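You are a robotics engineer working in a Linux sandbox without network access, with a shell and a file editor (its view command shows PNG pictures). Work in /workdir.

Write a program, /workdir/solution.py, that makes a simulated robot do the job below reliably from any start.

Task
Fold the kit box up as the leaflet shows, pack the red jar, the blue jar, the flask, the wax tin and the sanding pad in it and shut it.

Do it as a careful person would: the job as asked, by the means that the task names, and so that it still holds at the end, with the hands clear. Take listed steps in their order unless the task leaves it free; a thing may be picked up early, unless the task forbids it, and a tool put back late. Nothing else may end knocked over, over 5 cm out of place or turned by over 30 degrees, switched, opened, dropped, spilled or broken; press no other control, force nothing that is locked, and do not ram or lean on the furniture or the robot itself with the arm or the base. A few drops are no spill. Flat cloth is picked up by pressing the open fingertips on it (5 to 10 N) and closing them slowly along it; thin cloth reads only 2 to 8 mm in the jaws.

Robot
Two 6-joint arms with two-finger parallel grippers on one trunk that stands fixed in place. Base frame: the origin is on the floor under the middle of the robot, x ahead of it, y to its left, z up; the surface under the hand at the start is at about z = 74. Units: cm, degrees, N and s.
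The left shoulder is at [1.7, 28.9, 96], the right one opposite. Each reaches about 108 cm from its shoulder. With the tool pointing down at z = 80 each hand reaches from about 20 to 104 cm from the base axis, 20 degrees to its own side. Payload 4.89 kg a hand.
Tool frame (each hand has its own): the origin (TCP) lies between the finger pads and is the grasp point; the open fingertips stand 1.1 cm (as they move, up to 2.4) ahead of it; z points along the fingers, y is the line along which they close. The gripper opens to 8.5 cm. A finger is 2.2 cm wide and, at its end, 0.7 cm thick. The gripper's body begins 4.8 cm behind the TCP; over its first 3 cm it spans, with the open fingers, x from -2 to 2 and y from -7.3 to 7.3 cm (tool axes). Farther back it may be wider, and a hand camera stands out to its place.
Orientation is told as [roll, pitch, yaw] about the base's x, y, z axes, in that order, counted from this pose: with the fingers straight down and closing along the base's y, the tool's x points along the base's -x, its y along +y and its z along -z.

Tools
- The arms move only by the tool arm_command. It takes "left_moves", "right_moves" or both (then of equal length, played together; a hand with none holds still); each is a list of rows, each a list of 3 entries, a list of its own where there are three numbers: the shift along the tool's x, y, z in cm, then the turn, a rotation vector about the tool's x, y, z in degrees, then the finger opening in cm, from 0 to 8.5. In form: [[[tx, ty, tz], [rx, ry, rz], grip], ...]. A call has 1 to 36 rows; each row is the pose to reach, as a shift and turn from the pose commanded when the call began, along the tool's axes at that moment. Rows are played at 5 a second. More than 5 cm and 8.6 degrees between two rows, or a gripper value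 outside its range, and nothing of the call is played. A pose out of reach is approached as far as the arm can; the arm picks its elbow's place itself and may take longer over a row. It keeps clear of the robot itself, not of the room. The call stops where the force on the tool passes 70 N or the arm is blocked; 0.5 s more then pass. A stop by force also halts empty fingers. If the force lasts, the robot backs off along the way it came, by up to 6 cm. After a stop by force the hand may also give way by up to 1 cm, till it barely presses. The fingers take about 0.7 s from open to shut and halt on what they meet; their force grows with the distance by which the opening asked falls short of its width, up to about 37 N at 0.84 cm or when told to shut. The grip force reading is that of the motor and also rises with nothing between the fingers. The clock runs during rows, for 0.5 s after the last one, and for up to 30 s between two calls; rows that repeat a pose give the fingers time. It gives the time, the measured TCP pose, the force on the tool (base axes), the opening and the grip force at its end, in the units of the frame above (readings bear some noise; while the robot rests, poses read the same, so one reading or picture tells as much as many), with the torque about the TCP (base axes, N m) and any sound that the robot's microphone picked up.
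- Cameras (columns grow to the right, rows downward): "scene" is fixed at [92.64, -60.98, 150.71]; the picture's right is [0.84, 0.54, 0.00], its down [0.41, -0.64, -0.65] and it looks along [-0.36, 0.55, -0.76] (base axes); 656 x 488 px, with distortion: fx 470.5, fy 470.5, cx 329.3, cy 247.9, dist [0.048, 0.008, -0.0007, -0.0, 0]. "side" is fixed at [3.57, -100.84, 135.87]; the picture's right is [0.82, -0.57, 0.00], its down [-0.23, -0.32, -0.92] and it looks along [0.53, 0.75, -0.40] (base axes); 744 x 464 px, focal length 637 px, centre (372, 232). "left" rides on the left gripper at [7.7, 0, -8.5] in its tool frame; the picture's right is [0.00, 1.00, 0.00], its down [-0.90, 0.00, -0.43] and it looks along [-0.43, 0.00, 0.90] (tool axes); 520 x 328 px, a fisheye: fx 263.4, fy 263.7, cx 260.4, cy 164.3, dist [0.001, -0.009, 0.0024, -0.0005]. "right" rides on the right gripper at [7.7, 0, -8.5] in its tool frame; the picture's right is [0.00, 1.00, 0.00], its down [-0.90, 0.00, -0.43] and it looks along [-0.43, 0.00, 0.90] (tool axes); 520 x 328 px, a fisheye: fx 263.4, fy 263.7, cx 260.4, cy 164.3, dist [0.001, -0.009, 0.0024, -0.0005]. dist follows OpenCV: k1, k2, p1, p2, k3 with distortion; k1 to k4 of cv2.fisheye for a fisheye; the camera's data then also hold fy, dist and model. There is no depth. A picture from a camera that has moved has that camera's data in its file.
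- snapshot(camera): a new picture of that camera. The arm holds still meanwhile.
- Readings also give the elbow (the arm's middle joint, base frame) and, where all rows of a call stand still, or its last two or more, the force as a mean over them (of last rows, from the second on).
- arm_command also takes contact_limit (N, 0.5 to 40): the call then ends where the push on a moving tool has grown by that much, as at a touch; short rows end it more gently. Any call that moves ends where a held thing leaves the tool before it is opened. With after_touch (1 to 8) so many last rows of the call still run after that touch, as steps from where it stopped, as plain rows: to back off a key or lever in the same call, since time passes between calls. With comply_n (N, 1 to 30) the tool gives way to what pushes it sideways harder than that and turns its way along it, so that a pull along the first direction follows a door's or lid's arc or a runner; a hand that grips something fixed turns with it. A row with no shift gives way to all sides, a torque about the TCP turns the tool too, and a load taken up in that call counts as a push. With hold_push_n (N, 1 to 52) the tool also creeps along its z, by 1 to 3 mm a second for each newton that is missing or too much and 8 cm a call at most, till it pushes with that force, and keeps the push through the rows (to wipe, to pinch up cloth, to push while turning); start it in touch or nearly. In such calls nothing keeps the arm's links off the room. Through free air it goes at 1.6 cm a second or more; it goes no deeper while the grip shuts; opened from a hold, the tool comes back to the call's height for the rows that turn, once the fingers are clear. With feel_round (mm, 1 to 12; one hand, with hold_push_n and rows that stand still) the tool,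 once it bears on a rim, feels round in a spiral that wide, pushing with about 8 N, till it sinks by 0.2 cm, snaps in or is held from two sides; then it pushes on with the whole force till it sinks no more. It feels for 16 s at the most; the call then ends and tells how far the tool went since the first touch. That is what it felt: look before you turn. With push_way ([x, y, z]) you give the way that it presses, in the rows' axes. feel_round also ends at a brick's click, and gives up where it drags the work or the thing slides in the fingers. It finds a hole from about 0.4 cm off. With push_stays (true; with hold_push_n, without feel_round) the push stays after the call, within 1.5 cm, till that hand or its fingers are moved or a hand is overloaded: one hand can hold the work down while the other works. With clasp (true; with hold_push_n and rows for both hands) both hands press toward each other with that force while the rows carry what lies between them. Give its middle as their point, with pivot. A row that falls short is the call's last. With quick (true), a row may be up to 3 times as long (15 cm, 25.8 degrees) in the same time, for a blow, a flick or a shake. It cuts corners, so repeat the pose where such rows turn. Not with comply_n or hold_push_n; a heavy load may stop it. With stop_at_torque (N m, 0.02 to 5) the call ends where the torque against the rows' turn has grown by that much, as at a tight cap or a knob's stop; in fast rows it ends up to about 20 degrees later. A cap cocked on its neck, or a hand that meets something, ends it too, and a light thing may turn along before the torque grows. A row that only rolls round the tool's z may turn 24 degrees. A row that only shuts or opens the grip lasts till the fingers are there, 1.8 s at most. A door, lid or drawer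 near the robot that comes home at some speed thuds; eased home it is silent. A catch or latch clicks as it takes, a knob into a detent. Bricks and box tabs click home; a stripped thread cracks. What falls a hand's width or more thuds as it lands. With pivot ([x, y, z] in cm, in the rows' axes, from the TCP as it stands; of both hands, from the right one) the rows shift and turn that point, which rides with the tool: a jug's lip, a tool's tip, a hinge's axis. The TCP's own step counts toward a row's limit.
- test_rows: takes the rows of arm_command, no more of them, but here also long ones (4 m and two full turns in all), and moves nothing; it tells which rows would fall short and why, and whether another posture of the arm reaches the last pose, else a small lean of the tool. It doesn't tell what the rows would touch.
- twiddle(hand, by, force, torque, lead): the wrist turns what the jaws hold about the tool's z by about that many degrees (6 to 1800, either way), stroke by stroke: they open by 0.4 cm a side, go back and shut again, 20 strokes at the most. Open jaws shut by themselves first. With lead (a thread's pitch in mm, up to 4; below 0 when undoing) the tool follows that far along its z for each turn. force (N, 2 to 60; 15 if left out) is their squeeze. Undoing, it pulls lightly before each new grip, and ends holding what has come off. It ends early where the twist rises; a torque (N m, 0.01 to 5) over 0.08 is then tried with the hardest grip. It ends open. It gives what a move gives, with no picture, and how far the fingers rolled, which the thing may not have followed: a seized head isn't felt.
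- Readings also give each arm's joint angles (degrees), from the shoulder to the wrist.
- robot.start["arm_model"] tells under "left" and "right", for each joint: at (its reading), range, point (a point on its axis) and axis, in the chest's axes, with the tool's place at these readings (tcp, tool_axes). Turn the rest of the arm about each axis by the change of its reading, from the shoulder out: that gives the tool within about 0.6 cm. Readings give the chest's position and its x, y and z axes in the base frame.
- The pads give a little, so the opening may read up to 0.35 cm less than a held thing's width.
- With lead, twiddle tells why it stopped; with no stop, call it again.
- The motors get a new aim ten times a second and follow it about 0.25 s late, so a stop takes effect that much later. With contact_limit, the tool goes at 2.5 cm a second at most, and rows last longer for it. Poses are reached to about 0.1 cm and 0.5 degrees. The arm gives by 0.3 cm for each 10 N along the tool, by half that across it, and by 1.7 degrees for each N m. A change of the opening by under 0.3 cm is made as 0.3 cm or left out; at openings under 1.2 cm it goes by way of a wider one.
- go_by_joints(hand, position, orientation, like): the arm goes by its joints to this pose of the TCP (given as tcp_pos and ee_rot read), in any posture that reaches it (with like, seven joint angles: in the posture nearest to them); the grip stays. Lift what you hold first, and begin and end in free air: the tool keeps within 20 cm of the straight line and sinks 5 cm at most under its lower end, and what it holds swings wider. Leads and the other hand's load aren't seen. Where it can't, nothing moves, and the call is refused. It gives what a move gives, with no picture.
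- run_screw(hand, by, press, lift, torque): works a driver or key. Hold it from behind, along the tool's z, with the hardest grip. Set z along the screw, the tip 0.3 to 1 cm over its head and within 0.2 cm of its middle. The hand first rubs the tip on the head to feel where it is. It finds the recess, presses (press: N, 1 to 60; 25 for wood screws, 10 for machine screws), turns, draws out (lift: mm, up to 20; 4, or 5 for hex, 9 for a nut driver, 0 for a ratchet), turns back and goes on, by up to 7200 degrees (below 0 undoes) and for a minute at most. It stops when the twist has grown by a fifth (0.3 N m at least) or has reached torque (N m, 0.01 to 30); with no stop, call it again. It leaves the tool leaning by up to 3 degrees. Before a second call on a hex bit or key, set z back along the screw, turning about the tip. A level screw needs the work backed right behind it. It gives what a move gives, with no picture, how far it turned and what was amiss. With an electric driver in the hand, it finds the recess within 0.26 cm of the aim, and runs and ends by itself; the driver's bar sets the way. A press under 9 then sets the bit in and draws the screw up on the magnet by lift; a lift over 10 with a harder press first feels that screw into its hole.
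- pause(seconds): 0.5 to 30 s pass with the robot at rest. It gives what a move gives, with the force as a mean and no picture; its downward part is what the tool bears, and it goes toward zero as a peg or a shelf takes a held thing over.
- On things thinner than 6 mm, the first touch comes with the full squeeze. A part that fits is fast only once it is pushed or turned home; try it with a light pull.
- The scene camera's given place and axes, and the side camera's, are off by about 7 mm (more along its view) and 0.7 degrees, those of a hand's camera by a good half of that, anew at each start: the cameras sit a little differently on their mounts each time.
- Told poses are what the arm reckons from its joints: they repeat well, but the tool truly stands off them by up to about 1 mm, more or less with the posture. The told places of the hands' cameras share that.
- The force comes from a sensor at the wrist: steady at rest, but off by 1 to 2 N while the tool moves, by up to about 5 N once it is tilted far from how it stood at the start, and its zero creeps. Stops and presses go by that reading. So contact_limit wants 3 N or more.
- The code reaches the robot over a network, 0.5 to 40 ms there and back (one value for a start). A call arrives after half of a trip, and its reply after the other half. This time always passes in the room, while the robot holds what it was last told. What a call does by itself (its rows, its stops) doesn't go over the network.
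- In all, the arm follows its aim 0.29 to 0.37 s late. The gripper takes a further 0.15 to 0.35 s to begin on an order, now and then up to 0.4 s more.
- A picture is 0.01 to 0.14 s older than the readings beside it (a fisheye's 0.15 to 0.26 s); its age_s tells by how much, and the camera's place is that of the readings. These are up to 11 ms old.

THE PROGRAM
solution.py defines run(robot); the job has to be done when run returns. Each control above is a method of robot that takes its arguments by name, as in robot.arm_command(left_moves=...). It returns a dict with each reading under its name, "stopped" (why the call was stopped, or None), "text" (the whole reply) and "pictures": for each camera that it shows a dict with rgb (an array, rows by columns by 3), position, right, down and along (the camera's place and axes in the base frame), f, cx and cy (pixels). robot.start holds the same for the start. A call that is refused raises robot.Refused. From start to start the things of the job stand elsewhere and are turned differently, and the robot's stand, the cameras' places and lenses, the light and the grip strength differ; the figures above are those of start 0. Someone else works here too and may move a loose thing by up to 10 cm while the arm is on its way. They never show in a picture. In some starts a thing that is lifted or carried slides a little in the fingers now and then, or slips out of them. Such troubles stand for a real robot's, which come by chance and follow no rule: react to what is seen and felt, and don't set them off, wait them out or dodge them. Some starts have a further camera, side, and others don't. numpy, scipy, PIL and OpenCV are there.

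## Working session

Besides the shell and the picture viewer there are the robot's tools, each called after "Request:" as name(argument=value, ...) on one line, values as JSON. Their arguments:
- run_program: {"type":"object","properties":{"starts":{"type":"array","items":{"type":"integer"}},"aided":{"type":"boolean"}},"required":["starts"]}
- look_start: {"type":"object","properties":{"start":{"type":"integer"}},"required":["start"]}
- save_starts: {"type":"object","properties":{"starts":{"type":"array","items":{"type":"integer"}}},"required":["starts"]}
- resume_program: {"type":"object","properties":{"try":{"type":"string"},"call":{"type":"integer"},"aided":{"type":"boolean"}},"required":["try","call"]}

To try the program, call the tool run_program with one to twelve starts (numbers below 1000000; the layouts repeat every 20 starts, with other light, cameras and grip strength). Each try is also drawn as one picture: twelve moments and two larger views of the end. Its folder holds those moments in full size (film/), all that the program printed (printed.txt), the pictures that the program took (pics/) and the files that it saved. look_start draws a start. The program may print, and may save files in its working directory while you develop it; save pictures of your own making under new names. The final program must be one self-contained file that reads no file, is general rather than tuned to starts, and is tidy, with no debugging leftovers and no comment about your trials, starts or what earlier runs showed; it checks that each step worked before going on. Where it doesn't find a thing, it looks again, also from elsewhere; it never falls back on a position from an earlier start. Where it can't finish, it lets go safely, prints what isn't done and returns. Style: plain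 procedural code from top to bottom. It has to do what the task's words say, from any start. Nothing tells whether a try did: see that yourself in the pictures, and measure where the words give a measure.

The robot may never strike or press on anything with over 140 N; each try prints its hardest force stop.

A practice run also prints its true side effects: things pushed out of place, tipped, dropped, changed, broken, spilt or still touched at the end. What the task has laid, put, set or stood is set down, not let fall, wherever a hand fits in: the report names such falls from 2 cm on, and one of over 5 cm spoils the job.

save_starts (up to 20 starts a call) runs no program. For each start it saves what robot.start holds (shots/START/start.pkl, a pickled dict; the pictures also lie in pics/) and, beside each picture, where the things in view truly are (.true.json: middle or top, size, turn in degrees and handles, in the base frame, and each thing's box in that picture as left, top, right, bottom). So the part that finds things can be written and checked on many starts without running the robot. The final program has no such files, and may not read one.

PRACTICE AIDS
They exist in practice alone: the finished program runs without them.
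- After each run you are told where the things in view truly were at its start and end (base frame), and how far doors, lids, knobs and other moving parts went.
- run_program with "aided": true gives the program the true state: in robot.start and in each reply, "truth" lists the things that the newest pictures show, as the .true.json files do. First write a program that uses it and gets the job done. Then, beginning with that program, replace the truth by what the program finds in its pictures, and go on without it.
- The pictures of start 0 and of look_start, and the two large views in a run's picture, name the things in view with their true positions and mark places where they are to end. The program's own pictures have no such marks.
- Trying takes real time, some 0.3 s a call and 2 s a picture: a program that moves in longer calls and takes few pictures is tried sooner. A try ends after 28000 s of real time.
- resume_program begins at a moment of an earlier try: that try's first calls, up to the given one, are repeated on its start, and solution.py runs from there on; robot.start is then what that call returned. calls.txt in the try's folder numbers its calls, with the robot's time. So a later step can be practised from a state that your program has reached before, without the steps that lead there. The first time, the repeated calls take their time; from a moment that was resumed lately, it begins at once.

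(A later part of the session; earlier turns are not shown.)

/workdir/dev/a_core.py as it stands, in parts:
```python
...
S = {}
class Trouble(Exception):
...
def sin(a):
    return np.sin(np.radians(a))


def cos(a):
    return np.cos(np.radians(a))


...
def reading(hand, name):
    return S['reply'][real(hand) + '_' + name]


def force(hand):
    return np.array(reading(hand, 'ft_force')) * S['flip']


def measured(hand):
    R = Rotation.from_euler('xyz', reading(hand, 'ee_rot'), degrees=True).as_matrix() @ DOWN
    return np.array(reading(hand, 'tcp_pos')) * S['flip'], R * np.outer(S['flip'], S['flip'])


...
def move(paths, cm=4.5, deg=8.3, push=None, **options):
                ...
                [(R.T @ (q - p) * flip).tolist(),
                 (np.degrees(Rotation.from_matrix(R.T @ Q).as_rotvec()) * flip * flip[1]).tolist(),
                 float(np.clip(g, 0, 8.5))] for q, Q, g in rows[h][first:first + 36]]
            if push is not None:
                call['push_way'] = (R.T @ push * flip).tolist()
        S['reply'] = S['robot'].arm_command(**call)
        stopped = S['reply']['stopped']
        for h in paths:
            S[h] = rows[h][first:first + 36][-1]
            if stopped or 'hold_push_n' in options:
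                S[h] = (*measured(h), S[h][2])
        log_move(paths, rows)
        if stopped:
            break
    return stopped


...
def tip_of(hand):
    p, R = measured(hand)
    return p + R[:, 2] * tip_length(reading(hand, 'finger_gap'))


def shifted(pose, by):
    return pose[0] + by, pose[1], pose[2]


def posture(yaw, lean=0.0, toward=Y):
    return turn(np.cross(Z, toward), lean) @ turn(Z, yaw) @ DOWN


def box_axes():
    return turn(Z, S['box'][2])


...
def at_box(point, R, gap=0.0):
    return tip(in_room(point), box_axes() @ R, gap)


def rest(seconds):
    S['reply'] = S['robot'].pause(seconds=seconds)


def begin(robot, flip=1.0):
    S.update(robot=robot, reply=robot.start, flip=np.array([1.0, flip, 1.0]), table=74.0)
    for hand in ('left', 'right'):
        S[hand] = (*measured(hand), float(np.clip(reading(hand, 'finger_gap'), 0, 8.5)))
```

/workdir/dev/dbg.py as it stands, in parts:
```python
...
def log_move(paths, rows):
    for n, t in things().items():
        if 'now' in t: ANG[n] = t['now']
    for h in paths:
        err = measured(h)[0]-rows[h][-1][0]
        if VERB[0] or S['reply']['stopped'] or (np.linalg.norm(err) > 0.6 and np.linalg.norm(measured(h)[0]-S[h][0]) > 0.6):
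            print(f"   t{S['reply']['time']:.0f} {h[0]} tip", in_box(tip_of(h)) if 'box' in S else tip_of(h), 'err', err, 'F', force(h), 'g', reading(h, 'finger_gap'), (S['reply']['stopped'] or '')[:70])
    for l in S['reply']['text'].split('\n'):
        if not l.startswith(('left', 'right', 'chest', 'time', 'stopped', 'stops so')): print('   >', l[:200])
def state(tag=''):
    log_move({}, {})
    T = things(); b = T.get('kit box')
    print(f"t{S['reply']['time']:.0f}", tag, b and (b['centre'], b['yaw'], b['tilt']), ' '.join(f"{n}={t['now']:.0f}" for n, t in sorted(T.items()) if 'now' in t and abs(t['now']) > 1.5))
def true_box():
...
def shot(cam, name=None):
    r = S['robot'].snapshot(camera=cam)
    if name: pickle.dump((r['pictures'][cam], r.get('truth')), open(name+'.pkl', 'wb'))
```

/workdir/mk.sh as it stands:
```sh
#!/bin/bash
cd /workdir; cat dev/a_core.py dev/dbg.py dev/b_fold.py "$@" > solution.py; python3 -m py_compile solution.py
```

```bash
cd /workdir; cat runs/009_start15/printed.txt | cut -c1-220 | tail -50; echo ----; cat runs/010_start15/printed.txt | cut -c1-200 | tail -40
```

```text
t30   set ([57.3, 5.5, 74.1], 7.0, 0) Lside=2
t35 stroke 3 reach 3.90 F 8.7 ([57.3, 5.5, 74.1], 7.0, 0) Lside=34
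t38 over 141 F [-1.2 -1.7  3.3] ([57.3, 5.5, 74.1], 7.0, 0) Lside=134
t40   set ([57.3, 5.5, 74.1], 7.0, 0) Lside=68
t50 stroke 0 reach -1.89 F 0.4 ([57.3, 5.5, 74.1], 7.0, 0) Lside=68
t52   set ([57.3, 5.5, 74.1], 7.0, 0) Lside=68
t57 stroke 1 reach 3.23 F 0.1 ([57.3, 5.5, 74.1], 7.0, 0) Lside=68
t58   set ([57.3, 5.5, 74.1], 7.0, 0) Lside=68
t64 stroke 2 reach 3.32 F 0.2 ([57.2, 5.5, 74.1], 7.0, 0) Lside=68 Rside=3
t65   set ([57.2, 5.5, 74.1], 7.0, 0) Lside=68 Rside=3
t71 stroke 3 reach 4.22 F 7.3 ([57.1, 5.5, 74.1], 7.0, 0) Lside=68 Rside=38
t72   set ([57.1, 5.5, 74.1], 7.0, 0) Lside=68 Rside=14
t77 stroke 4 reach 3.47 F 3.2 ([57.1, 5.5, 74.1], 7.0, 0) Lside=68 Rside=50
t80 over 141 F [2.5 0.4 5.3] ([57.1, 5.5, 74.1], 7.0, 0) Lside=68 Rbe=-2 Rfe=-2 Rside=135
t82   set ([57.1, 5.5, 74.1], 7.0, 0) Lside=68 Rside=69
   t86 l tip [13.99 10.97  3.75] err [1.09 0.16 1.95] F [24.7  4.2 34. ] g 0.0 
   t90 l tip [6.06 5.79 2.46] err [0.21 0.23 0.66] F [ 5.1  8.2 11. ] g 0.0 
t90 ear 1 1 over 140 F [ 5.1  8.2 11. ] ([56.8, 5.4, 74.1], 10.0, 0) Lside=68 Rbe=-26 Rfe=-26 Rside=146
t92   set ([56.7, 5.9, 74.1], 12.0, 0) Lside=68 Rbe=-8 Rfe=-12 Rside=81
   t94 l tip [-12.93  10.88   4.92] err [-0.1  -0.11  3.12] F [-1.3  0.   2. ] g 0.0 stopped in row 7 (left hand): the force on the tool passed its limit a
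   > stops so far: 1, the hardest at 139 N
   > stops so far: 1, the hardest at 139 N
   > stops so far: 1, the hardest at 139 N
t98 ear -1 1 over 140 F [0.6 2.3 1.7] ([60.0, 2.2, 74.1], 5.0, 0) Lbe=95 Lside=75 Rside=80
   > stops so far: 1, the hardest at 139 N
   > stops so far: 1, the hardest at 139 N
t100   set ([60.0, 2.2, 74.1], 5.0, 0) Lbe=48 Lside=68 Rside=80
   > stops so far: 1, the hardest at 139 N
   > stops so far: 1, the hardest at 139 N
t101  ([60.0, 2.2, 74.2], 5.0, 0) Lbe=48 Lside=68 Rside=80
   > stops so far: 1, the hardest at 139 N
   > stops so far: 1, the hardest at 139 N
   > stops so far: 1, the hardest at 139 N
   t112 r tip [-12.47 -10.91   4.46] err [0.32 0.08 2.66] F [-2.2 -1.4  6.5] g 0.0 stopped in row 3 (right hand): the force on the tool passed its limit 
   > stops so far: 2, the hardest at 159 N
   t114 r tip [-11.55 -11.09   4.64] err [-5.3  -6.05  2.84] F [-1.5 -0.8  6.7] g 0.0 stopped in row 3 (right hand): the force on the tool passed its limit 
   > stops so far: 3, the hardest at 159 N
   > stops so far: 3, the hardest at 159 N
t114 ear -1 -1 over 140 F [-1.5 -0.8  6.7] ([60.1, 2.2, 74.3], 5.0, 1) Lbe=48 Lside=76 Rbe=-8 Rside=80
   t115 r tip [-5.56 -7.69  4.74] err [ 0.32  2.94 -3.56] F [ 0.2 -2.5  6.3] g 0.0 stopped in row 4 (right hand): the force on the tool passed its limit 
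   > stops so far: 4, the hardest at 159 N
   > stops so far: 4, the hardest at 159 N
t115   set ([63.6, 6.1, 74.4], 6.0, 2) Lbe=48 Lside=97 Rbe=-8 Rside=80 back=-5 front=2
   > stops so far: 4, the hardest at 159 N
   > stops so far: 4, the hardest at 159 N
   > stops so far: 4, the hardest at 159 N
t121 ear 1 -1 over 140 F [ 0.9 -0.7  1.7] ([67.2, 7.6, 74.2], 20.0, 0) Lbe=48 Lside=68 Rfe=-2 Rside=80
   > stops so far: 4, the hardest at 159 N
   > stops so far: 4, the hardest at 159 N
t123   set ([67.2, 7.6, 74.2], 20.0, 0) Lbe=48 Lside=68 Rfe=-2 Rside=80
----
t8 drag ([57.8, 5.4, 74.2], 8.0, 0) 
   t9 l tip [ 0.16 20.01  0.27] err [ 0.14  0.04 -0.73] F [ 0.7 -0.2  0.6] g 0.0 
   t10 r tip [ 0.03 -2.48  1.12] err [0.03 0.02 0.02] F [-0.6 -1.5  0.6] g 0.0 
   t13 r tip [-0.01 -2.48  0.74] err [-0.01 -0.01 -0.38] F [-14.   -5.1  49.8] g 0.0 
   t16 l tip [-1.67 20.32  0.24] err [ 0.37  0.04 -0.76] F [ 6.2  0.1 10.6] g 0.0 
t16 rub ([57.4, 5.5, 74.1], 9.0, 0) 
   t21 l tip [-17.5    0.04   0.39] err [-0.28 -0.   -0.41] F [ 0.4 -0.6  0.7] g 0.0 
   t22 l tip [-17.44   0.07  -0.03] err [-0.23  0.04  0.97] F [-0.4 -1.2  1.9] g 0.0 stopped in row 4 (left hand): the force on the tool changed by as much
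   t23 l tip [-16.7    0.03  -0.03] err [-0.01  0.02 -0.  ] F [-1.1  0.2  1.7] g 0.0 
   t28 l tip [-14.53   0.05   2.71] err [ 2.13  0.36 -0.06] F [-0.6 -0.4  0.2] g 0.0 
t28 lift ([58.0, 5.5, 74.1], 8.0, 0) Lside=6
   t29 l tip [-16.95  -0.05   3.06] err [-0.03 -0.06  0.06] F [-0.1  0.   0.1] g 0.0 
t29 set ([58.0, 5.5, 74.1], 8.0, 0) Lside=6
   t31 l tip [-16.74  -0.05   0.08] err [-0.02 -0.05  0.11] F [ 0.1 -0.1  0.2] g 0.0 
   t36 l tip [-14.19   0.08   2.87] err [2.5  0.45 0.1 ] F [-15.7   1.    6.2] g 0.0 
t36 lift ([58.3, 5.6, 74.1], 7.0, 0) Lside=39
   t37 l tip [-16.35  -0.1    2.94] err [ 0.53  0.   -0.06] F [ 0.2  0.  -0.3] g 0.0 
t37 set ([58.3, 5.6, 74.1], 7.0, 0) Lside=15
   t39 l tip [-16.15  -0.1    0.03] err [ 0.53 -0.02 -0.07] F [ 0.2 -0.6  0.5] g 0.0 
   t43 l tip [-15.27  -0.07   2.96] err [ 1.41  0.12 -0.14] F [-3.4  0.2 -1.8] g 0.0 
t43 lift2 ([58.3, 5.6, 74.1], 7.0, 0) Lside=36
t46 over 100 F [-3.5, -0.18, 0.18] ([58.3, 5.6, 74.1], 7.0, 0) Lside=100
t48   set ([58.3, 5.6, 74.1], 7.0, 0) Lside=51
t66 over 100 F [-3.57, 0.22, -0.91] ([58.3, 5.6, 74.1], 7.0, 0) Lside=101
t68   set ([58.3, 5.6, 74.1], 7.0, 0) Lside=59
t72 over 130 F [-3.59, -0.95, 0.58] ([58.3, 5.6, 74.1], 7.0, 0) Lside=129
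t74   set ([58.3, 5.6, 74.1], 7.0, 0) Lside=68
   t76 l tip [-7.22  0.02  2.74] err [-0.3  -0.03  0.64] F [-14.1   0.4  14.4] g 0.0 
t77 over 155 F [-11.81, 0.39, 11.42] ([58.3, 5.6, 74.1], 7.0, 0) Lbe=-31 Lfe=-31 Lside=148
t79   set ([58.3, 5.6, 74.1], 7.0, 0) Lbe=-12 Lfe=-12 Lside=78
   t82 l tip [-6.86  0.    2.22] err [-0.32 -0.04  1.03] F [-20.2   1.9  26.2] g 0.0 
t83 over 168 F [-11.92, 0.11, 14.27] ([58.3, 5.6, 74.1], 7.0, 0) Lbe=-73 Lfe=-73 Lside=159
t85   set ([58.3, 5.6, 74.1], 7.0, 0) Lbe=-34 Lfe=-34 Lside=86
   t87 l tip [-6.55 -0.01  1.58] err [-0.15 -0.03  1.06] F [-15.7   2.2  25.3] g 0.0 
t88 over 177 F [-16.09, 2.13, 25.28] ([58.3, 5.6, 74.1], 7.0, 0) Lbe=-79 Lfe=-79 Lside=162
t90   set ([58.3, 5.6, 74.1], 7.0, 0) Lbe=-40 Lfe=-40 Lside=92
   t92 l tip [-6.49 -0.03  1.54] err [-0.12 -0.05  1.54] F [-17.2   3.8  36.4] g 0.0 
t96 over 184 F [-16.88, 3.77, 36.0] ([58.3, 5.6, 74.1], 7.0, 0) Lbe=-79 Lfe=-79 Lside=162
t98   set ([58.3, 5.6, 74.1], 7.0, 0) Lbe=-44 Lfe=-44 Lside=96
t119 20s ([58.3, 5.6, 74.1], 7.0, 0) Lbe=-44 Lfe=-44 Lside=96
```

```bash
cd /workdir; python3 - <<'E'
import json
for t in json.load(open('shots/15/pics/000_scene.true.json'))['things'] if isinstance(json.load(open('shots/15/pics/000_scene.true.json')),dict) else json.load(open('shots/15/pics/000_scene.true.json')): print(t)
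E
ls /tmp/*.png 2>/dev/null | head -50
```

```text
{'name': 'kit box', 'centre': [56.6, 5.5, 74.1], 'size': [19.3, 16.3, 0.3], 'yaw': 8.0, 'tilt': 0, 'foot_top_z': [74.0, 74.3], 'box': [277, 216, 399, 287]}
{'name': 'red jar', 'centre': [78.9, -11.1, 75.5], 'size': [4.4, 4.4, 3.0], 'yaw': -65.0, 'tilt': 0, 'foot_top_z': [74.0, 77.0], 'box': [272, 165, 293, 186]}
{'name': 'kit box inside', 'top': [56.6, 5.7, 74.3], 'size': [16.6, 12.6], 'yaw': 8.0}
{'name': 'blue jar', 'centre': [43.4, -20.9, 75.5], 'size': [4.4, 4.4, 3.0], 'yaw': 48.0, 'tilt': 0, 'foot_top_z': [74.0, 77.0], 'box': [437, 180, 460, 202]}
{'name': 'flask', 'centre': [54.0, -33.6, 75.1], 'size': [7.3, 3.6, 2.2], 'yaw': -57.0, 'tilt': 0, 'foot_top_z': [74.0, 76.2], 'box': [412, 144, 432, 166]}
{'name': 'wax tin', 'centre': [74.2, 36.6, 75.0], 'size': [5.4, 5.4, 2.0], 'yaw': 115.0, 'tilt': 0, 'foot_top_z': [74.0, 76.0], 'box': [143, 309, 178, 341]}
{'name': 'sanding pad', 'centre': [54.6, 47.4, 75.1], 'size': [6.6, 4.2, 2.2], 'yaw': -166.0, 'tilt': 0, 'foot_top_z': [74.0, 76.2], 'box': [193, 402, 251, 445]}
{'name': 'kit box inner wall', 'centre': [59.0, -11.4, 74.1], 'handles': [[59.3, -13.3, 74.1]], 'moves': 'turns', 'axis': [-0.99, -0.14, 0.0], 'pivot': [58.6, -8.7, 74.1], 'now': -0.0, 'shut_open': [90.0, 0.0], 'box': [320, 188, 408, 215]}
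{'name': 'kit box wall top', 'centre': [58.6, -8.4, 74.1], 'moves': 'turns', 'axis': [-0.99, -0.14, 0.0], 'pivot': [58.5, -8.0, 74.1], 'now': -0.0, 'shut_open': [90.0, 0.0], 'box': [318, 200, 404, 217]}
{'name': 'kit box lid', 'centre': [53.6, 26.6, 74.1], 'moves': 'turns', 'axis': [0.99, 0.14, 0.0], 'pivot': [54.7, 19.0, 74.1], 'now': 0.0, 'shut_open': [90.0, 0.0], 'box': [230, 285, 368, 379]}
{'name': 'kit box left front ear', 'centre': [45.9, -6.9, 74.1], 'handles': [[47.2, -9.0, 74.1]], 'moves': 'turns', 'axis': [-0.99, -0.14, 0.0], 'pivot': [45.4, -4.0, 74.1], 'now': -0.0, 'shut_open': [90.0, 0.0], 'box': [400, 218, 429, 240]}
{'name': 'kit box back wall', 'centre': [55.1, 16.3, 74.1], 'moves': 'turns', 'axis': [0.99, 0.14, 0.0], 'pivot': [55.5, 13.6, 74.1], 'now': -0.0, 'shut_open': [90.0, 0.0], 'box': [266, 266, 379, 310]}
{'name': 'kit box front wall', 'centre': [58.2, -5.3, 74.1], 'moves': 'turns', 'axis': [-0.99, -0.14, 0.0], 'pivot': [57.8, -2.6, 74.1], 'now': -0.0, 'shut_open': [90.0, 0.0], 'box': [308, 201, 406, 233]}
{'name': 'kit box left lid wing', 'centre': [42.3, 25.3, 74.1], 'handles': [[40.4, 26.4, 74.1]], 'moves': 'turns', 'axis': [-0.14, 0.99, 0.0], 'pivot': [44.5, 25.3, 74.1], 'now': 0.0, 'shut_open': [90.0, 0.0], 'box': [343, 311, 387, 376]}
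{'name': 'kit box left back ear', 'centre': [42.8, 14.4, 74.1], 'handles': [[43.6, 16.8, 74.1]], 'moves': 'turns', 'axis': [0.99, 0.14, 0.0], 'pivot': [43.2, 11.5, 74.1], 'now': 0.0, 'shut_open': [90.0, 0.0], 'box': [372, 286, 408, 315]}
{'name': 'kit box lid flap', 'centre': [52.2, 36.5, 74.1], 'handles': [[52.0, 38.0, 74.1]], 'moves': 'turns', 'axis': [0.99, 0.14, 0.0], 'pivot': [52.5, 34.2, 74.1], 'now': 0.0, 'shut_open': [90.0, 0.0], 'box': [226, 350, 338, 401]}
/tmp/a.png
/tmp/m0.png
/tmp/m1.png
```

```bash
cd /workdir; cat > dev/b_fold.py <<'E'


HALF = 0.15


def lower(hand, pose, height=6.0):
    """Go above a pose, then down to it, feeling for anything in the way."""
    move({hand: shifted(pose, Z * height)})
    if move({hand: pose}, cm=1.0, contact_limit=12):
        move({hand: shifted(pose, Z * height)})
        return False
    return True


def hold(hand, point, R, newtons=45):
    if not lower(hand, at_box(np.add(point, [0, 0, 1.0]), R), 7.0):
        raise Trouble('the way down to the card is blocked')
    move({hand: [S[hand]] * 7}, hold_push_n=newtons, push=-Z, push_stays=True)
    if force(hand)[2] < 0.5 * newtons:
        raise Trouble('the box could not be held down')


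def raise_hand(hand, height=10):
    move({hand: shifted(S[hand], Z * max(0.0, S['table'] + height - tip_of(hand)[2]))})


def edge_point(length, angle, overlap):
    out, up = np.array([cos(angle), sin(angle)]), np.array([sin(angle), -cos(angle)])
    if angle <= 90:
        return length * out + HALF * up + [0, HALF - overlap]
    return (length - overlap) * out + HALF * up + [0, HALF]


def lift_edge(hand, pose, way, length, newtons, top=35):
    lower(hand, pose(length + 0.8, 0.7), 2.5)
    for stroke in range(5):
        move({hand: pose(length + 0.6, 0.03)}, cm=1.0)
        start = S[hand]
        arc = [shifted(start, Z * length * sin(a) * 0.95 + way * length * (1 - cos(a))) for a in np.linspace(0, top, 11)[1:]]
        move({hand: [start] * 8 + arc}, hold_push_n=newtons, push=way)
        reach = length + (pose(length, 0)[0] - S[hand][0]) @ way
        pressing = -force(hand) @ way
        state(f'stroke {stroke} reach {reach:.2f} F {pressing:.1f}')
        if pressing > 2:
            return np.degrees(np.arccos(np.clip(reach / length, 0, 1)))
        move({hand: pose(length + 0.6, length * sin(top))}, cm=1.5)
        state('  set')
    raise Trouble('a panel would not lift')


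def fold_flat(hand, hinge, out, length, R, final, newtons=26, seconds=5):
    def pose(reach, height):
        return at_box(np.add(hinge, out * (reach + 1.1) + Z * height), R)

    move({hand: pose(length + 0.8, 9)})
    now = lift_edge(hand, pose, box_axes() @ -out, length, newtons)
    move({hand: [pose(*edge_point(length, a, 1.25)) for a in np.linspace(now + 8, final, 12)]})
    rest(seconds)
    state(f'over {final} F {force(hand)}')
    back = [pose(*edge_point(length, a, 1.25) + [0.3, 0.2]) for a in np.linspace(final, 0.52 * final, 6)[1:]]
    move({hand: back + [shifted(back[-1], Z * 4)]})
    state('  set')


def finger_reach(direction, R):
    d = np.abs(direction @ R)
    return max(1.1 * d[0] + 0.7 * d[1], 0.7 * d[0] + 1.2 * d[1])


def fold_ear(hand, sx, sy, R, final):
    hinge = np.array([9.8 * sx, 7.82 * sy, 2.0])
    out, inward = Y * sy, -X * sx

    def pose(angle, lift=0.0):
        face = out * sin(angle) - inward * cos(angle)
        along = out * cos(angle) + inward * sin(angle)
        return at_box(hinge + along * 3.9 + face * (HALF + finger_reach(face, R)) + Z * lift, R)

    move({hand: pose(-40, 7)})
    if not lower(hand, pose(-40), 4.5):
        raise Trouble('ear')
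    move({hand: [pose(a) for a in np.linspace(-25, final, 16)]})
    rest(4)
    state(f'ear {sx} {sy} over {final} F {force(hand)}')
    move({hand: [pose(a) for a in np.linspace(final, 65, 6)[1:]] + [pose(65, 7)]})
    state('  set')


def front_up(hand):
    R = posture(0)
    hinge = np.array([0, -8.16, 0])

    def pose(reach, height):
        return at_box(hinge - Y * (reach + 0.7) + Z * height, R)

    move({hand: pose(12.2, 9)})
    now = lift_edge(hand, pose, box_axes() @ Y, 11.35, 12, top=25)
    move({hand: [pose(*edge_point(11.0, a, 1.6)) for a in np.linspace(now + 8, 95, 14)]})
    state(f'upright F {force(hand)}')


def roll_point(angle, along):
    bend = np.array([0, -8.16 + 0.67 * sin(angle / 2), 5.67 + 0.67 * cos(angle / 2)])
    return bend + along * np.array([0, sin(angle), cos(angle)]) + HALF * np.array([0, -cos(angle), sin(angle)])


def roll_pose(angle, lean, gap=None, along=3.4):
    R = posture(0, lean, -Y)
    inner = roll_point(angle, along)
    if gap is None:
        gap = (inner[1] + 8.31) / cos(lean)
    return at_box(inner - R[:, 1] * gap / 2, R, gap)
E
cat > dev/e6.py <<'E'


def run(robot):
    begin(robot)
    S['box'] = true_box()
    state('start')
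    move({'left': at_box([-10, 12, 16], posture(0)), 'right': at_box([0, -8, 16], posture(-90, 28, -Y))})
    hold('right', [0, -3, 0], posture(-90, 28, -Y))
    for sx in (-1, 1):
        S['box'] = true_box()
        fold_flat('left', X * 9.65 * sx + Y * 1.5, X * sx, 5.55, posture(0), 134)
        move({'left': at_box([sx * 10, 10, 10], posture(0))})
        if sx < 0: move({'left': at_box([10, 10, 10], posture(0))})
    for sx in (1, -1):
        S['box'] = true_box()
        fold_ear('left', sx, 1, posture(0), 155)
    state('back ears')
    move({'right': shifted(S['right'], Z * 10)})
    move({'right': at_box([0, -16, 12], posture(0))})
    S['box'] = true_box()
    move({'left': at_box([0, 4.0, 9], posture(0, 28, Y))})
    hold('left', [0, 4.0, 0], posture(0, 28, Y))
    for sx in (1, -1):
        S['box'] = true_box()
        fold_ear('right', sx, -1, posture(0), 155)
    state('front ears')
    shot('scene')
E
./mk.sh dev/e6.py
```

```text
(no output)
```

Request:
run_program(starts=[15], aided=true)

```text
start 15: the program ran to its end; ended at 149 s after 60 calls; force stops 1, the hardest at 70 N; side effects: kitbox is still touched; picture: runs/012_start15/film.png
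truly, at the start (base frame, cm): kit box middle [56.6, 5.5, 74.1], turned 8.0 degrees; red jar middle [78.9, -11.1, 75.5], turned -65.0 degrees; kit box inside top [56.6, 5.7, 74.3], turned 8.0 degrees; blue jar middle [43.4, -20.9, 75.5], turned 48.0 degrees; flask middle [54.0, -33.6, 75.1], turned -57.0 degrees; wax tin middle [74.2, 36.6, 75.0], turned 115.0 degrees; sanding pad middle [54.6, 47.4, 75.1], turned -166.0 degrees; kit box inner wall middle [59.0, -11.4, 74.1], turned to -0.0 degrees (shut 90.0, open 0.0); kit box wall top middle [58.6, -8.4, 74.1], turned to -0.0 degrees (shut 90.0, open 0.0); kit box lid middle [53.6, 26.6, 74.1], turned to 0.0 degrees (shut 90.0, open 0.0); kit box left front ear middle [45.9, -6.9, 74.1], turned to -0.0 degrees (shut 90.0, open 0.0); kit box back wall middle [55.1, 16.3, 74.1], turned to -0.0 degrees (shut 90.0, open 0.0); kit box front wall middle [58.2, -5.3, 74.1], turned to -0.0 degrees (shut 90.0, open 0.0); kit box left lid wing middle [42.3, 25.3, 74.1], turned to 0.0 degrees (shut 90.0, open 0.0); kit box left back ear middle [42.8, 14.4, 74.1], turned to 0.0 degrees (shut 90.0, open 0.0); kit box lid flap middle [52.2, 36.5, 74.1], turned to 0.0 degrees (shut 90.0, open 0.0)
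truly, at the end (base frame, cm): kit box middle [56.3, 7.2, 74.1], turned 6.0 degrees; red jar middle [78.9, -11.1, 75.5], turned -65.0 degrees; kit box inside top [56.3, 7.4, 74.3], turned 6.0 degrees; blue jar middle [43.4, -20.9, 75.5], turned 48.0 degrees; flask middle [54.0, -33.6, 75.1], turned -57.0 degrees; wax tin middle [74.2, 36.6, 75.0], turned 115.0 degrees; sanding pad middle [54.6, 47.4, 75.1], turned -166.0 degrees; kit box back wall middle [55.1, 18.1, 74.1], turned to 0.0 degrees (shut 90.0, open 0.0); kit box left front ear middle [49.3, -1.5, 77.7], turned to 87.6 degrees (shut 90.0, open 0.0); kit box left back ear middle [47.7, 14.0, 77.7], turned to 93.7 degrees (shut 90.0, open 0.0); kit box right back ear middle [62.7, 16.0, 77.4], turned to 84.3 degrees (shut 90.0, open 0.0); kit box right side middle [66.4, 8.3, 76.9], turned to 78.1 degrees (shut 90.0, open 0.0); kit box left side middle [45.7, 6.1, 76.7], turned to 69.7 degrees (shut 90.0, open 0.0); kit box front wall middle [57.4, -3.7, 74.2], turned to 0.0 degrees (shut 90.0, open 0.0); kit box wall top middle [57.8, -6.7, 74.2], turned to 0.0 degrees (shut 90.0, open 0.0); kit box inner wall middle [58.1, -9.8, 74.2], turned to -0.0 degrees (shut 90.0, open 0.0)
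truly, parts that move: kit box inner wall turns from 90 (shut) to 0 (open) degrees: -0 at the start, -0 to -0 on the way, -0 at the end; kit box wall top turns from 90 (shut) to 0 (open) degrees: -0 at the start, -0 to -0 on the way, 0 at the end; kit box lid turns from 90 (shut) to 0 (open) degrees: 0 at the start, 0 to 0 on the way, -0 at the end; kit box left front ear turns from 90 (shut) to 0 (open) degrees: -0 at the start, -0 to 152.2 on the way, 87.6 at the end; kit box back wall turns from 90 (shut) to 0 (open) degrees: -0 at the start, -0 to -0 on the way, 0 at the end; kit box front wall turns from 90 (shut) to 0 (open) degrees: -0 at the start, -0 to 0.3 on the way, 0 at the end; kit box left lid wing turns from 90 (shut) to 0 (open) degrees: 0 at the start, 0 to 0 on the way, 0 at the end; kit box left back ear turns from 90 (shut) to 0 (open) degrees: 0 at the start, 0 to 162.3 on the way, 93.7 at the end
0) Lside=75
t52 stroke 1 reach -1.44 F -0.0 ([57.1, 5.4, 74.1], 8.0, 0) Lside=75
t54   set ([57.1, 5.4, 74.1], 8.0, 0) Lside=75
t60 stroke 2 reach 3.35 F 15.8 ([56.9, 5.4, 74.1], 8.0, 0) Lside=75 Rside=42
t69 over 134 F [ 3.8 -0.9  1.2] ([56.9, 5.4, 74.1], 8.0, 0) Lside=75 Rside=134
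   t71 l tip [12.52  1.34  7.76] err [-0.53 -0.21 -0.49] F [ 0.1 -0.1 -0.5] g 0.0 
t71   set ([56.9, 5.4, 74.1], 8.0, 0) Lside=75 Rside=78
   t73 l tip [9.51 9.77 9.48] err [-0.4  -0.26 -0.52] F [ 0.  -0.4 -0.1] g 0.0 
   t74 l tip [12.92  9.74  8.41] err [-0.42 -0.18 -0.59] F [-0.1 -0.4  0.2] g 0.0 
   t75 l tip [12.92  9.69  5.95] err [-0.42 -0.23 -0.55] F [-0.1 -0.2  0.7] g 0.0 
   t77 l tip [12.8  9.7  1.4] err [-0.54 -0.24 -0.6 ] F [ 0.2 -0.2  0.9] g 0.0 
   t81 l tip [6.23 4.67 1.57] err [-0.52 -0.3  -0.43] F [-0.4  0.4  0.2] g 0.0 
t86 ear 1 1 over 155 F [-0.8  0.1 -0.2] ([56.9, 5.5, 74.1], 8.0, 0) Lside=75 Rbe=147 Rside=77
   t88 l tip [ 6.4  10.7   8.58] err [-0.43 -0.21 -0.42] F [-0.1  0.1 -0.9] g 0.0 
t88   set ([56.9, 5.5, 74.1], 8.0, 0) Lside=75 Rbe=85 Rside=74
   t93 l tip [-14.06   9.63   2.05] err [-0.55 -0.31  0.05] F [ 0.  -0.1  0.1] g 0.0 
t101 ear -1 1 over 155 F [ 0.9  0.3 -0.1] ([57.4, 5.3, 74.1], 7.0, 0) Lbe=162 Lside=69 Rside=74
t103   set ([57.4, 5.3, 74.1], 7.0, 0) Lbe=94 Lside=67 Rside=74
t103 back ears ([57.4, 5.3, 74.1], 7.0, 0) Lbe=94 Lside=67 Rside=74
   t105 r tip [-0.3  -2.87  8.7 ] err [ 0.03  0.06 -2.06] F [ 0.  -1.6  0. ] g 0.0 
   t108 r tip [  0.01 -15.93  10.03] err [ 0.01  0.08 -1.97] F [0.6 0.  0.7] g 0.0 
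   t115 l tip [-0.73  3.77  0.74] err [-0.65 -0.31 -0.26] F [ 1.   0.7 -0.2] g 0.0 
   t119 r tip [13.37 -9.9   7.03] err [-0.02 -0.01 -1.97] F [ 0.8 -0.5  0.3] g 0.0 
   t120 r tip [13.46 -9.91  4.51] err [ 0.06 -0.02 -1.99] F [ 0.6 -0.3  1.5] g 0.0 
   t123 r tip [13.42 -9.95  0.02] err [ 0.02 -0.06 -1.98] F [ 0.4 -1.7  2.8] g 0.0 
   t126 r tip [ 6.73 -9.91  1.25] err [ 0.51 -5.09 -0.75] F [-1.7 -2.2  7.2] g 0.0 stopped in row 14 (right hand): the force on the tool passed its limit
t131 ear 1 -1 over 155 F [-1.  -1.5  6. ] ([56.5, 6.0, 74.1], 4.0, 0) Lbe=94 Lside=67 Rbe=85 Rfe=77 Rside=91
t133   set ([56.2, 7.2, 74.1], 6.0, 0) Lbe=94 Lside=67 Rbe=84 Rfe=53 Rside=78
t147 ear -1 -1 over 155 F [ 1.3 -0.1  0.9] ([56.3, 7.2, 74.1], 6.0, 0) Lbe=94 Lfe=152 Lside=73 Rbe=84 Rside=78
t149   set ([56.3, 7.2, 74.1], 6.0, 0) Lbe=94 Lfe=88 Lside=70 Rbe=84 Rside=78
t149 front ears ([56.3, 7.2, 74.1], 6.0, 0) Lbe=94 Lfe=88 Lside=70 Rbe=84 Rside=78
```

```bash
cd /workdir; python3 - <<'E'
s=open('dev/a_core.py').read()
s=s.replace("""            S[h] = rows[h][first:first + 36][-1]
            if stopped or 'hold_push_n' in options:
                S[h] = (*measured(h), S[h][2])
""","""            S[h] = rows[h][first:first + 36][-1]
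            if stopped or 'hold_push_n' in options or np.linalg.norm(force(h)) < 3:
                p, R = measured(h)
                S[h] = p - 0.02 * force(h) * (np.linalg.norm(force(h)) >= 3), R, S[h][2]
""")
open('dev/a_core.py','w').write(s)
s=open('dev/dbg.py').read()
s=s.replace("(np.linalg.norm(err) > 0.6 and np.linalg.norm(measured(h)[0]-S[h][0]) > 0.6)","(np.linalg.norm(err) > 0.4 and np.linalg.norm(force(h)) < 3)")
open('dev/dbg.py','w').write(s)
E
head -30 runs/012_start15/printed.txt | cut -c1-170; awk '$2>95 && $2<112' runs/012_start15/calls.txt
cat > dev/e7.py <<'E'


def run(robot):
    begin(robot)
    S['box'] = true_box()
    move({'right': shifted(S['right'], Z * 10)})
    move({'right': at_box([0, -16, 12], posture(0))})
    S['box'] = true_box()
    move({'left': at_box([0, 4.0, 9], posture(0, 28, Y))})
    hold('left', [0, 4.0, 0], posture(0, 28, Y))
    for sx in (1, -1):
        S['box'] = true_box()
        fold_ear('right', sx, -1, posture(0), 155)
    state('front ears')
    shot('scene')
    S['box'] = true_box()
    front_up('right')
    shot('scene')
    for a in (30, 50, 70, 90):
        R = posture(0)
        move({'right': at_box(roll_point(a, 3.4) - Y * 0.7 * cos(a), R)}, cm=1.0)
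        state(f'roll {a} F {force("right")}')
    move({'right': [roll_pose(90, 0, 1.3), roll_pose(90, 5, 3.0), roll_pose(90, 12, 4.6), roll_pose(90, 12, 5.0), roll_pose(90, 25, 5.0), roll_pose(90, 25)]}, cm=0.6, deg=4)
    state(f'forked F {force("right")}')
    shot('scene')
    for a in (105, 120, 135, 150, 165, 180):
        move({'right': roll_pose(a, (180 - a) * 0.27)}, cm=0.3, deg=2)
        state(f'roll {a} F {force("right")} gap {reading("right", "finger_gap")} {reading("right", "finger_force")}')
    shot('scene')
    move({'right': (*S['right'][:2], 0.0)})
    state(f'squeeze F {force("right")} gap {reading("right", "finger_gap")} {reading("right", "finger_force")}')
    move({'right': (*S['right'][:2], 4.0)})
    state(f'open F {force("right")}')
    shot('scene')
E
./mk.sh dev/e7.py
```

```text
t0 start ([56.6, 5.5, 74.1], 8.0, 0) 
t21 stroke 0 reach 3.41 F 20.3 ([57.6, 5.5, 74.1], 6.0, 0) Lside=36
   t24 l tip [-7.23  1.21  3.37] err [ 0.63 -0.17  0.02] F [-2.1 -0.6  3.3] g 0.0 
t30 over 134 F [-1.6 -0.3  2.9] ([57.6, 5.5, 74.1], 6.0, 0) Lside=130
t31   set ([57.6, 5.5, 74.1], 6.0, 0) Lside=75
   t37 l tip [17.56  1.22  9.45] err [ 0.45 -0.22  0.45] F [ 0.1 -0.5 -0.3] g 0.0 
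   t38 l tip [17.63  1.29  3.63] err [ 0.51 -0.14  0.43] F [ 0.  -0.2  0.1] g 0.0 
   t39 l tip [17.67  1.26  1.12] err [ 0.55 -0.16  0.42] F [ 0.2 -0.3  0.5] g 0.0 
   t40 l tip [17.51  1.21  0.44] err [ 0.6  -0.21  0.41] F [ 0.  -0.7  0.1] g 0.0 
t45 stroke 0 reach -2.32 F 0.2 ([57.6, 5.5, 74.1], 6.0, 0) Lside=75
t46   set ([57.6, 5.5, 74.1], 6.0, 0) Lside=75
t52 stroke 1 reach -1.44 F -0.0 ([57.1, 5.4, 74.1], 8.0, 0) Lside=75
t54   set ([57.1, 5.4, 74.1], 8.0, 0) Lside=75
t60 stroke 2 reach 3.35 F 15.8 ([56.9, 5.4, 74.1], 8.0, 0) Lside=75 Rside=42
t69 over 134 F [ 3.8 -0.9  1.2] ([56.9, 5.4, 74.1], 8.0, 0) Lside=75 Rside=134
   t71 l tip [12.52  1.34  7.76] err [-0.53 -0.21 -0.49] F [ 0.1 -0.1 -0.5] g 0.0 
t71   set ([56.9, 5.4, 74.1], 8.0, 0) Lside=75 Rside=78
   t73 l tip [9.51 9.77 9.48] err [-0.4  -0.26 -0.52] F [ 0.  -0.4 -0.1] g 0.0 
   t74 l tip [12.92  9.74  8.41] err [-0.42 -0.18 -0.59] F [-0.1 -0.4  0.2] g 0.0 
   t75 l tip [12.92  9.69  5.95] err [-0.42 -0.23 -0.55] F [-0.1 -0.2  0.7] g 0.0 
   t77 l tip [12.8  9.7  1.4] err [-0.54 -0.24 -0.6 ] F [ 0.2 -0.2  0.9] g 0.0 
   t81 l tip [6.23 4.67 1.57] err [-0.52 -0.3  -0.43] F [-0.4  0.4  0.2] g 0.0 
t86 ear 1 1 over 155 F [-0.8  0.1 -0.2] ([56.9, 5.5, 74.1], 8.0, 0) Lside=75 Rbe=147 Rside=77
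   t88 l tip [ 6.4  10.7   8.58] err [-0.43 -0.21 -0.42] F [-0.1  0.1 -0.9] g 0.0 
t88   set ([56.9, 5.5, 74.1], 8.0, 0) Lside=75 Rbe=85 Rside=74
   t93 l tip [-14.06   9.63   2.05] err [-0.55 -0.31  0.05] F [ 0.  -0.1  0.1] g 0.0 
t101 ear -1 1 over 155 F [ 0.9  0.3 -0.1] ([57.4, 5.3, 74.1], 7.0, 0) Lbe=162 Lside=69 Rside=74
t103   set ([57.4, 5.3, 74.1], 7.0, 0) Lbe=94 Lside=67 Rside=74
t103 back ears ([57.4, 5.3, 74.1], 7.0, 0) Lbe=94 Lside=67 Rside=74
   t105 r tip [-0.3  -2.87  8.7 ] err [ 0.03  0.06 -2.06] F [ 0.  -1.6  0. ] g 0.0 
39 96.7 s arm_command
40 101.2 s pause
41 103.3 s arm_command
42 104.6 s arm_command
43 108.3 s arm_command
44 110.7 s arm_command
45 111.6 s arm_command
```

Request:
resume_program(try="012_start15", call=41, aided=true)

```text
start 15: the program ran to its end; ended at 183 s after 42 calls; force stops 0; side effects: kitbox is still touched; picture: runs/013_start15/film.png
truly, at the start (base frame, cm): kit box middle [56.6, 5.5, 74.1], turned 8.0 degrees; red jar middle [78.9, -11.1, 75.5], turned -65.0 degrees; kit box inside top [56.6, 5.7, 74.3], turned 8.0 degrees; blue jar middle [43.4, -20.9, 75.5], turned 48.0 degrees; flask middle [54.0, -33.6, 75.1], turned -57.0 degrees; wax tin middle [74.2, 36.6, 75.0], turned 115.0 degrees; sanding pad middle [54.6, 47.4, 75.1], turned -166.0 degrees; kit box inner wall middle [59.0, -11.4, 74.1], turned to -0.0 degrees (shut 90.0, open 0.0); kit box wall top middle [58.6, -8.4, 74.1], turned to -0.0 degrees (shut 90.0, open 0.0); kit box lid middle [53.6, 26.6, 74.1], turned to 0.0 degrees (shut 90.0, open 0.0); kit box left front ear middle [45.9, -6.9, 74.1], turned to -0.0 degrees (shut 90.0, open 0.0); kit box back wall middle [55.1, 16.3, 74.1], turned to -0.0 degrees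 (shut 90.0, open 0.0); kit box front wall middle [58.2, -5.3, 74.1], turned to -0.0 degrees (shut 90.0, open 0.0); kit box left lid wing middle [42.3, 25.3, 74.1], turned to 0.0 degrees (shut 90.0, open 0.0); kit box left back ear middle [42.8, 14.4, 74.1], turned to 0.0 degrees (shut 90.0, open 0.0); kit box lid flap middle [52.2, 36.5, 74.1], turned to 0.0 degrees (shut 90.0, open 0.0)
truly, at the end (base frame, cm): kit box middle [57.3, 5.4, 74.1], turned 6.0 degrees; red jar middle [78.9, -11.1, 75.5], turned -65.0 degrees; kit box inside top [57.3, 5.6, 74.3], turned 6.0 degrees; blue jar middle [43.4, -20.9, 75.5], turned 48.0 degrees; flask middle [54.0, -33.6, 75.1], turned -57.0 degrees; wax tin middle [74.2, 36.6, 75.0], turned 115.0 degrees; sanding pad middle [54.6, 47.4, 75.1], turned -166.0 degrees; kit box front wall middle [58.6, -5.4, 74.2], turned to 0.0 degrees (shut 90.0, open 0.0); kit box back wall middle [56.1, 16.3, 74.1], turned to 0.0 degrees (shut 90.0, open 0.0); kit box wall top middle [58.9, -8.5, 74.2], turned to 9.1 degrees (shut 90.0, open 0.0); kit box left front ear middle [50.6, -3.4, 77.7], turned to 86.2 degrees (shut 90.0, open 0.0); kit box right front ear middle [65.8, -1.7, 77.6], turned to 87.1 degrees (shut 90.0, open 0.0); kit box left back ear middle [48.8, 12.1, 77.7], turned to 94.1 degrees (shut 90.0, open 0.0); kit box right back ear middle [64.0, 14.3, 77.6], turned to 84.6 degrees (shut 90.0, open 0.0); kit box inner wall middle [59.2, -11.5, 74.8], turned to 1.6 degrees (shut 90.0, open 0.0); kit box right side middle [67.7, 6.6, 76.8], turned to 74.2 degrees (shut 90.0, open 0.0)
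truly, parts that move: kit box inner wall turns from 90 (shut) to 0 (open) degrees: -0 at the start, -0 to 9.7 on the way, 1.6 at the end; kit box wall top turns from 90 (shut) to 0 (open) degrees: -0 at the start, -0 to 10.6 on the way, 9.1 at the end; kit box lid turns from 90 (shut) to 0 (open) degrees: 0 at the start, 0 to 0 on the way, -0 at the end; kit box left front ear turns from 90 (shut) to 0 (open) degrees: -0 at the start, -0 to 149.4 on the way, 86.2 at the end; kit box back wall turns from 90 (shut) to 0 (open) degrees: -0 at the start, -0 to -0 on the way, 0 at the end; kit box front wall turns from 90 (shut) to 0 (open) degrees: -0 at the start, -0 to 14 on the way, 0 at the end; kit box left lid wing turns from 90 (shut) to 0 (open) degrees: 0 at the start, 0 to 0 on the way, 0 at the end; kit box left back ear turns from 90 (shut) to 0 (open) degrees: 0 at the start, 0 to 162.3 on the way, 94.1 at the end
   t105 r tip [-0.55 -2.7   8.77] err [-0.32  0.29 -1.95] F [ 0.2 -1.4 -0.5] g 0.0 
t131 ear 1 -1 over 155 F [-0.1 -0.3  0.7] ([57.2, 5.4, 74.1], 7.0, 0) Lbe=94 Lside=67 Rbe=85 Rfe=151 Rside=74
t134   set ([57.3, 5.4, 74.1], 7.0, 0) Lbe=94 Lside=67 Rbe=85 Rfe=87 Rside=74
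t147 ear -1 -1 over 155 F [ 1.6 -0.2  1. ] ([57.3, 5.4, 74.1], 6.0, 0) Lbe=94 Lfe=149 Lside=72 Rbe=85 Rside=74
t149   set ([57.3, 5.4, 74.1], 6.0, 0) Lbe=94 Lfe=86 Lside=72 Rbe=85 Rside=74
t149 front ears ([57.3, 5.4, 74.1], 6.0, 0) Lbe=94 Lfe=86 Lside=72 Rbe=85 Rside=74
t158 stroke 0 reach 10.04 F 6.1 ([57.3, 5.4, 74.1], 6.0, 0) Lbe=94 Lfe=86 Lside=72 Rbe=85 Rside=74 front=14 inner=10 top=11
t162 upright F [ 0.4 -0.7  0.5] ([57.3, 5.4, 74.1], 6.0, 0) Lbe=94 Lfe=86 Lside=72 Rbe=85 Rfe=87 Rside=74 top=9
t163 roll 30 F [ 0.7 -0.5  0.6] ([57.3, 5.4, 74.1], 6.0, 0) Lbe=94 Lfe=86 Lside=72 Rbe=85 Rfe=87 Rside=74 top=9
t164 roll 50 F [ 0.5 -0.7  0.1] ([57.3, 5.4, 74.1], 6.0, 0) Lbe=94 Lfe=86 Lside=72 Rbe=85 Rfe=87 Rside=74 top=9
t165 roll 70 F [ 0.4 -0.8  0.9] ([57.3, 5.4, 74.1], 6.0, 0) Lbe=94 Lfe=86 Lside=72 Rbe=85 Rfe=87 Rside=74 top=9
t166 roll 90 F [-0.2 -0.5  0.5] ([57.3, 5.4, 74.1], 6.0, 0) Lbe=94 Lfe=86 Lside=72 Rbe=85 Rfe=87 Rside=74 top=9
t170 forked F [ 0.2 -1.5  1. ] ([57.3, 5.4, 74.1], 6.0, 0) Lbe=94 Lfe=86 Lside=72 Rbe=85 Rfe=87 Rside=74 top=9
t172 roll 105 F [-0.1 -0.8  1.1] gap 4.16 0.0 ([57.3, 5.4, 74.1], 6.0, 0) Lbe=94 Lfe=86 Rbe=85 Rfe=87 Rside=74 inner=2 top=9
t174 roll 120 F [ 0.1 -1.1  1.4] gap 3.88 0.1 ([57.3, 5.4, 74.1], 6.0, 0) Lbe=94 Lfe=86 Rbe=85 Rfe=87 Rside=74 inner=2 top=9
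t176 roll 135 F [-0.4 -0.5  1.6] gap 3.35 0.0 ([57.3, 5.4, 74.1], 6.0, 0) Lbe=94 Lfe=86 Rbe=85 Rfe=87 Rside=74 inner=2 top=9
t178 roll 150 F [ 0.3 -0.7  0.4] gap 2.56 0.1 ([57.3, 5.4, 74.1], 6.0, 0) Lbe=94 Lfe=86 Rbe=85 Rfe=87 Rside=74 inner=2 top=9
t179 roll 165 F [ 0.5 -0.3  1.1] gap 1.88 0.1 ([57.3, 5.4, 74.1], 6.0, 0) Lbe=94 Lfe=86 Rbe=85 Rfe=87 Rside=74 inner=2 top=9
t181 roll 180 F [1.2 0.2 0.6] gap 0.88 0.1 ([57.3, 5.4, 74.1], 6.0, 0) Lbe=94 Lfe=86 Rbe=85 Rfe=87 Rside=74 inner=2 top=9
t182 squeeze F [ 0.7 -0.1  0.4] gap 0.0 35.5 ([57.3, 5.4, 74.1], 6.0, 0) Lbe=94 Lfe=86 Rbe=85 Rfe=87 Rside=74 inner=2 top=9
t183 open F [0.4 0.6 0.4] ([57.3, 5.4, 74.1], 6.0, 0) Lbe=94 Lfe=86 Rbe=85 Rfe=87 Rside=74 inner=2 top=9
```

```bash
cd /workdir; awk '$2>145 && $2<156' runs/013_start15/calls.txt; python3 - <<'E'
s=open('dev/b_fold.py').read()
s=s.replace("            return np.degrees(np.arccos(np.clip(reach / length, 0, 1)))","            return top")
s=s.replace("11.35, 12, top=25)","11.35, 12)")
open('dev/b_fold.py','w').write(s)
s=open('dev/e7.py').read()
a=s.index("    move({'right': shifted(S['right'], Z * 10)})"); b=s.index("    front_up('right')")
open('dev/e8.py','w').write(s[:a]+s[b:])
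E
./mk.sh dev/e8.py
```

```text
58 147.1 s pause
59 149.2 s arm_command
60 149.2 s snapshot
61 150.6 s arm_command
62 151.7 s arm_command
63 153.3 s arm_command
64 154.2 s arm_command
```

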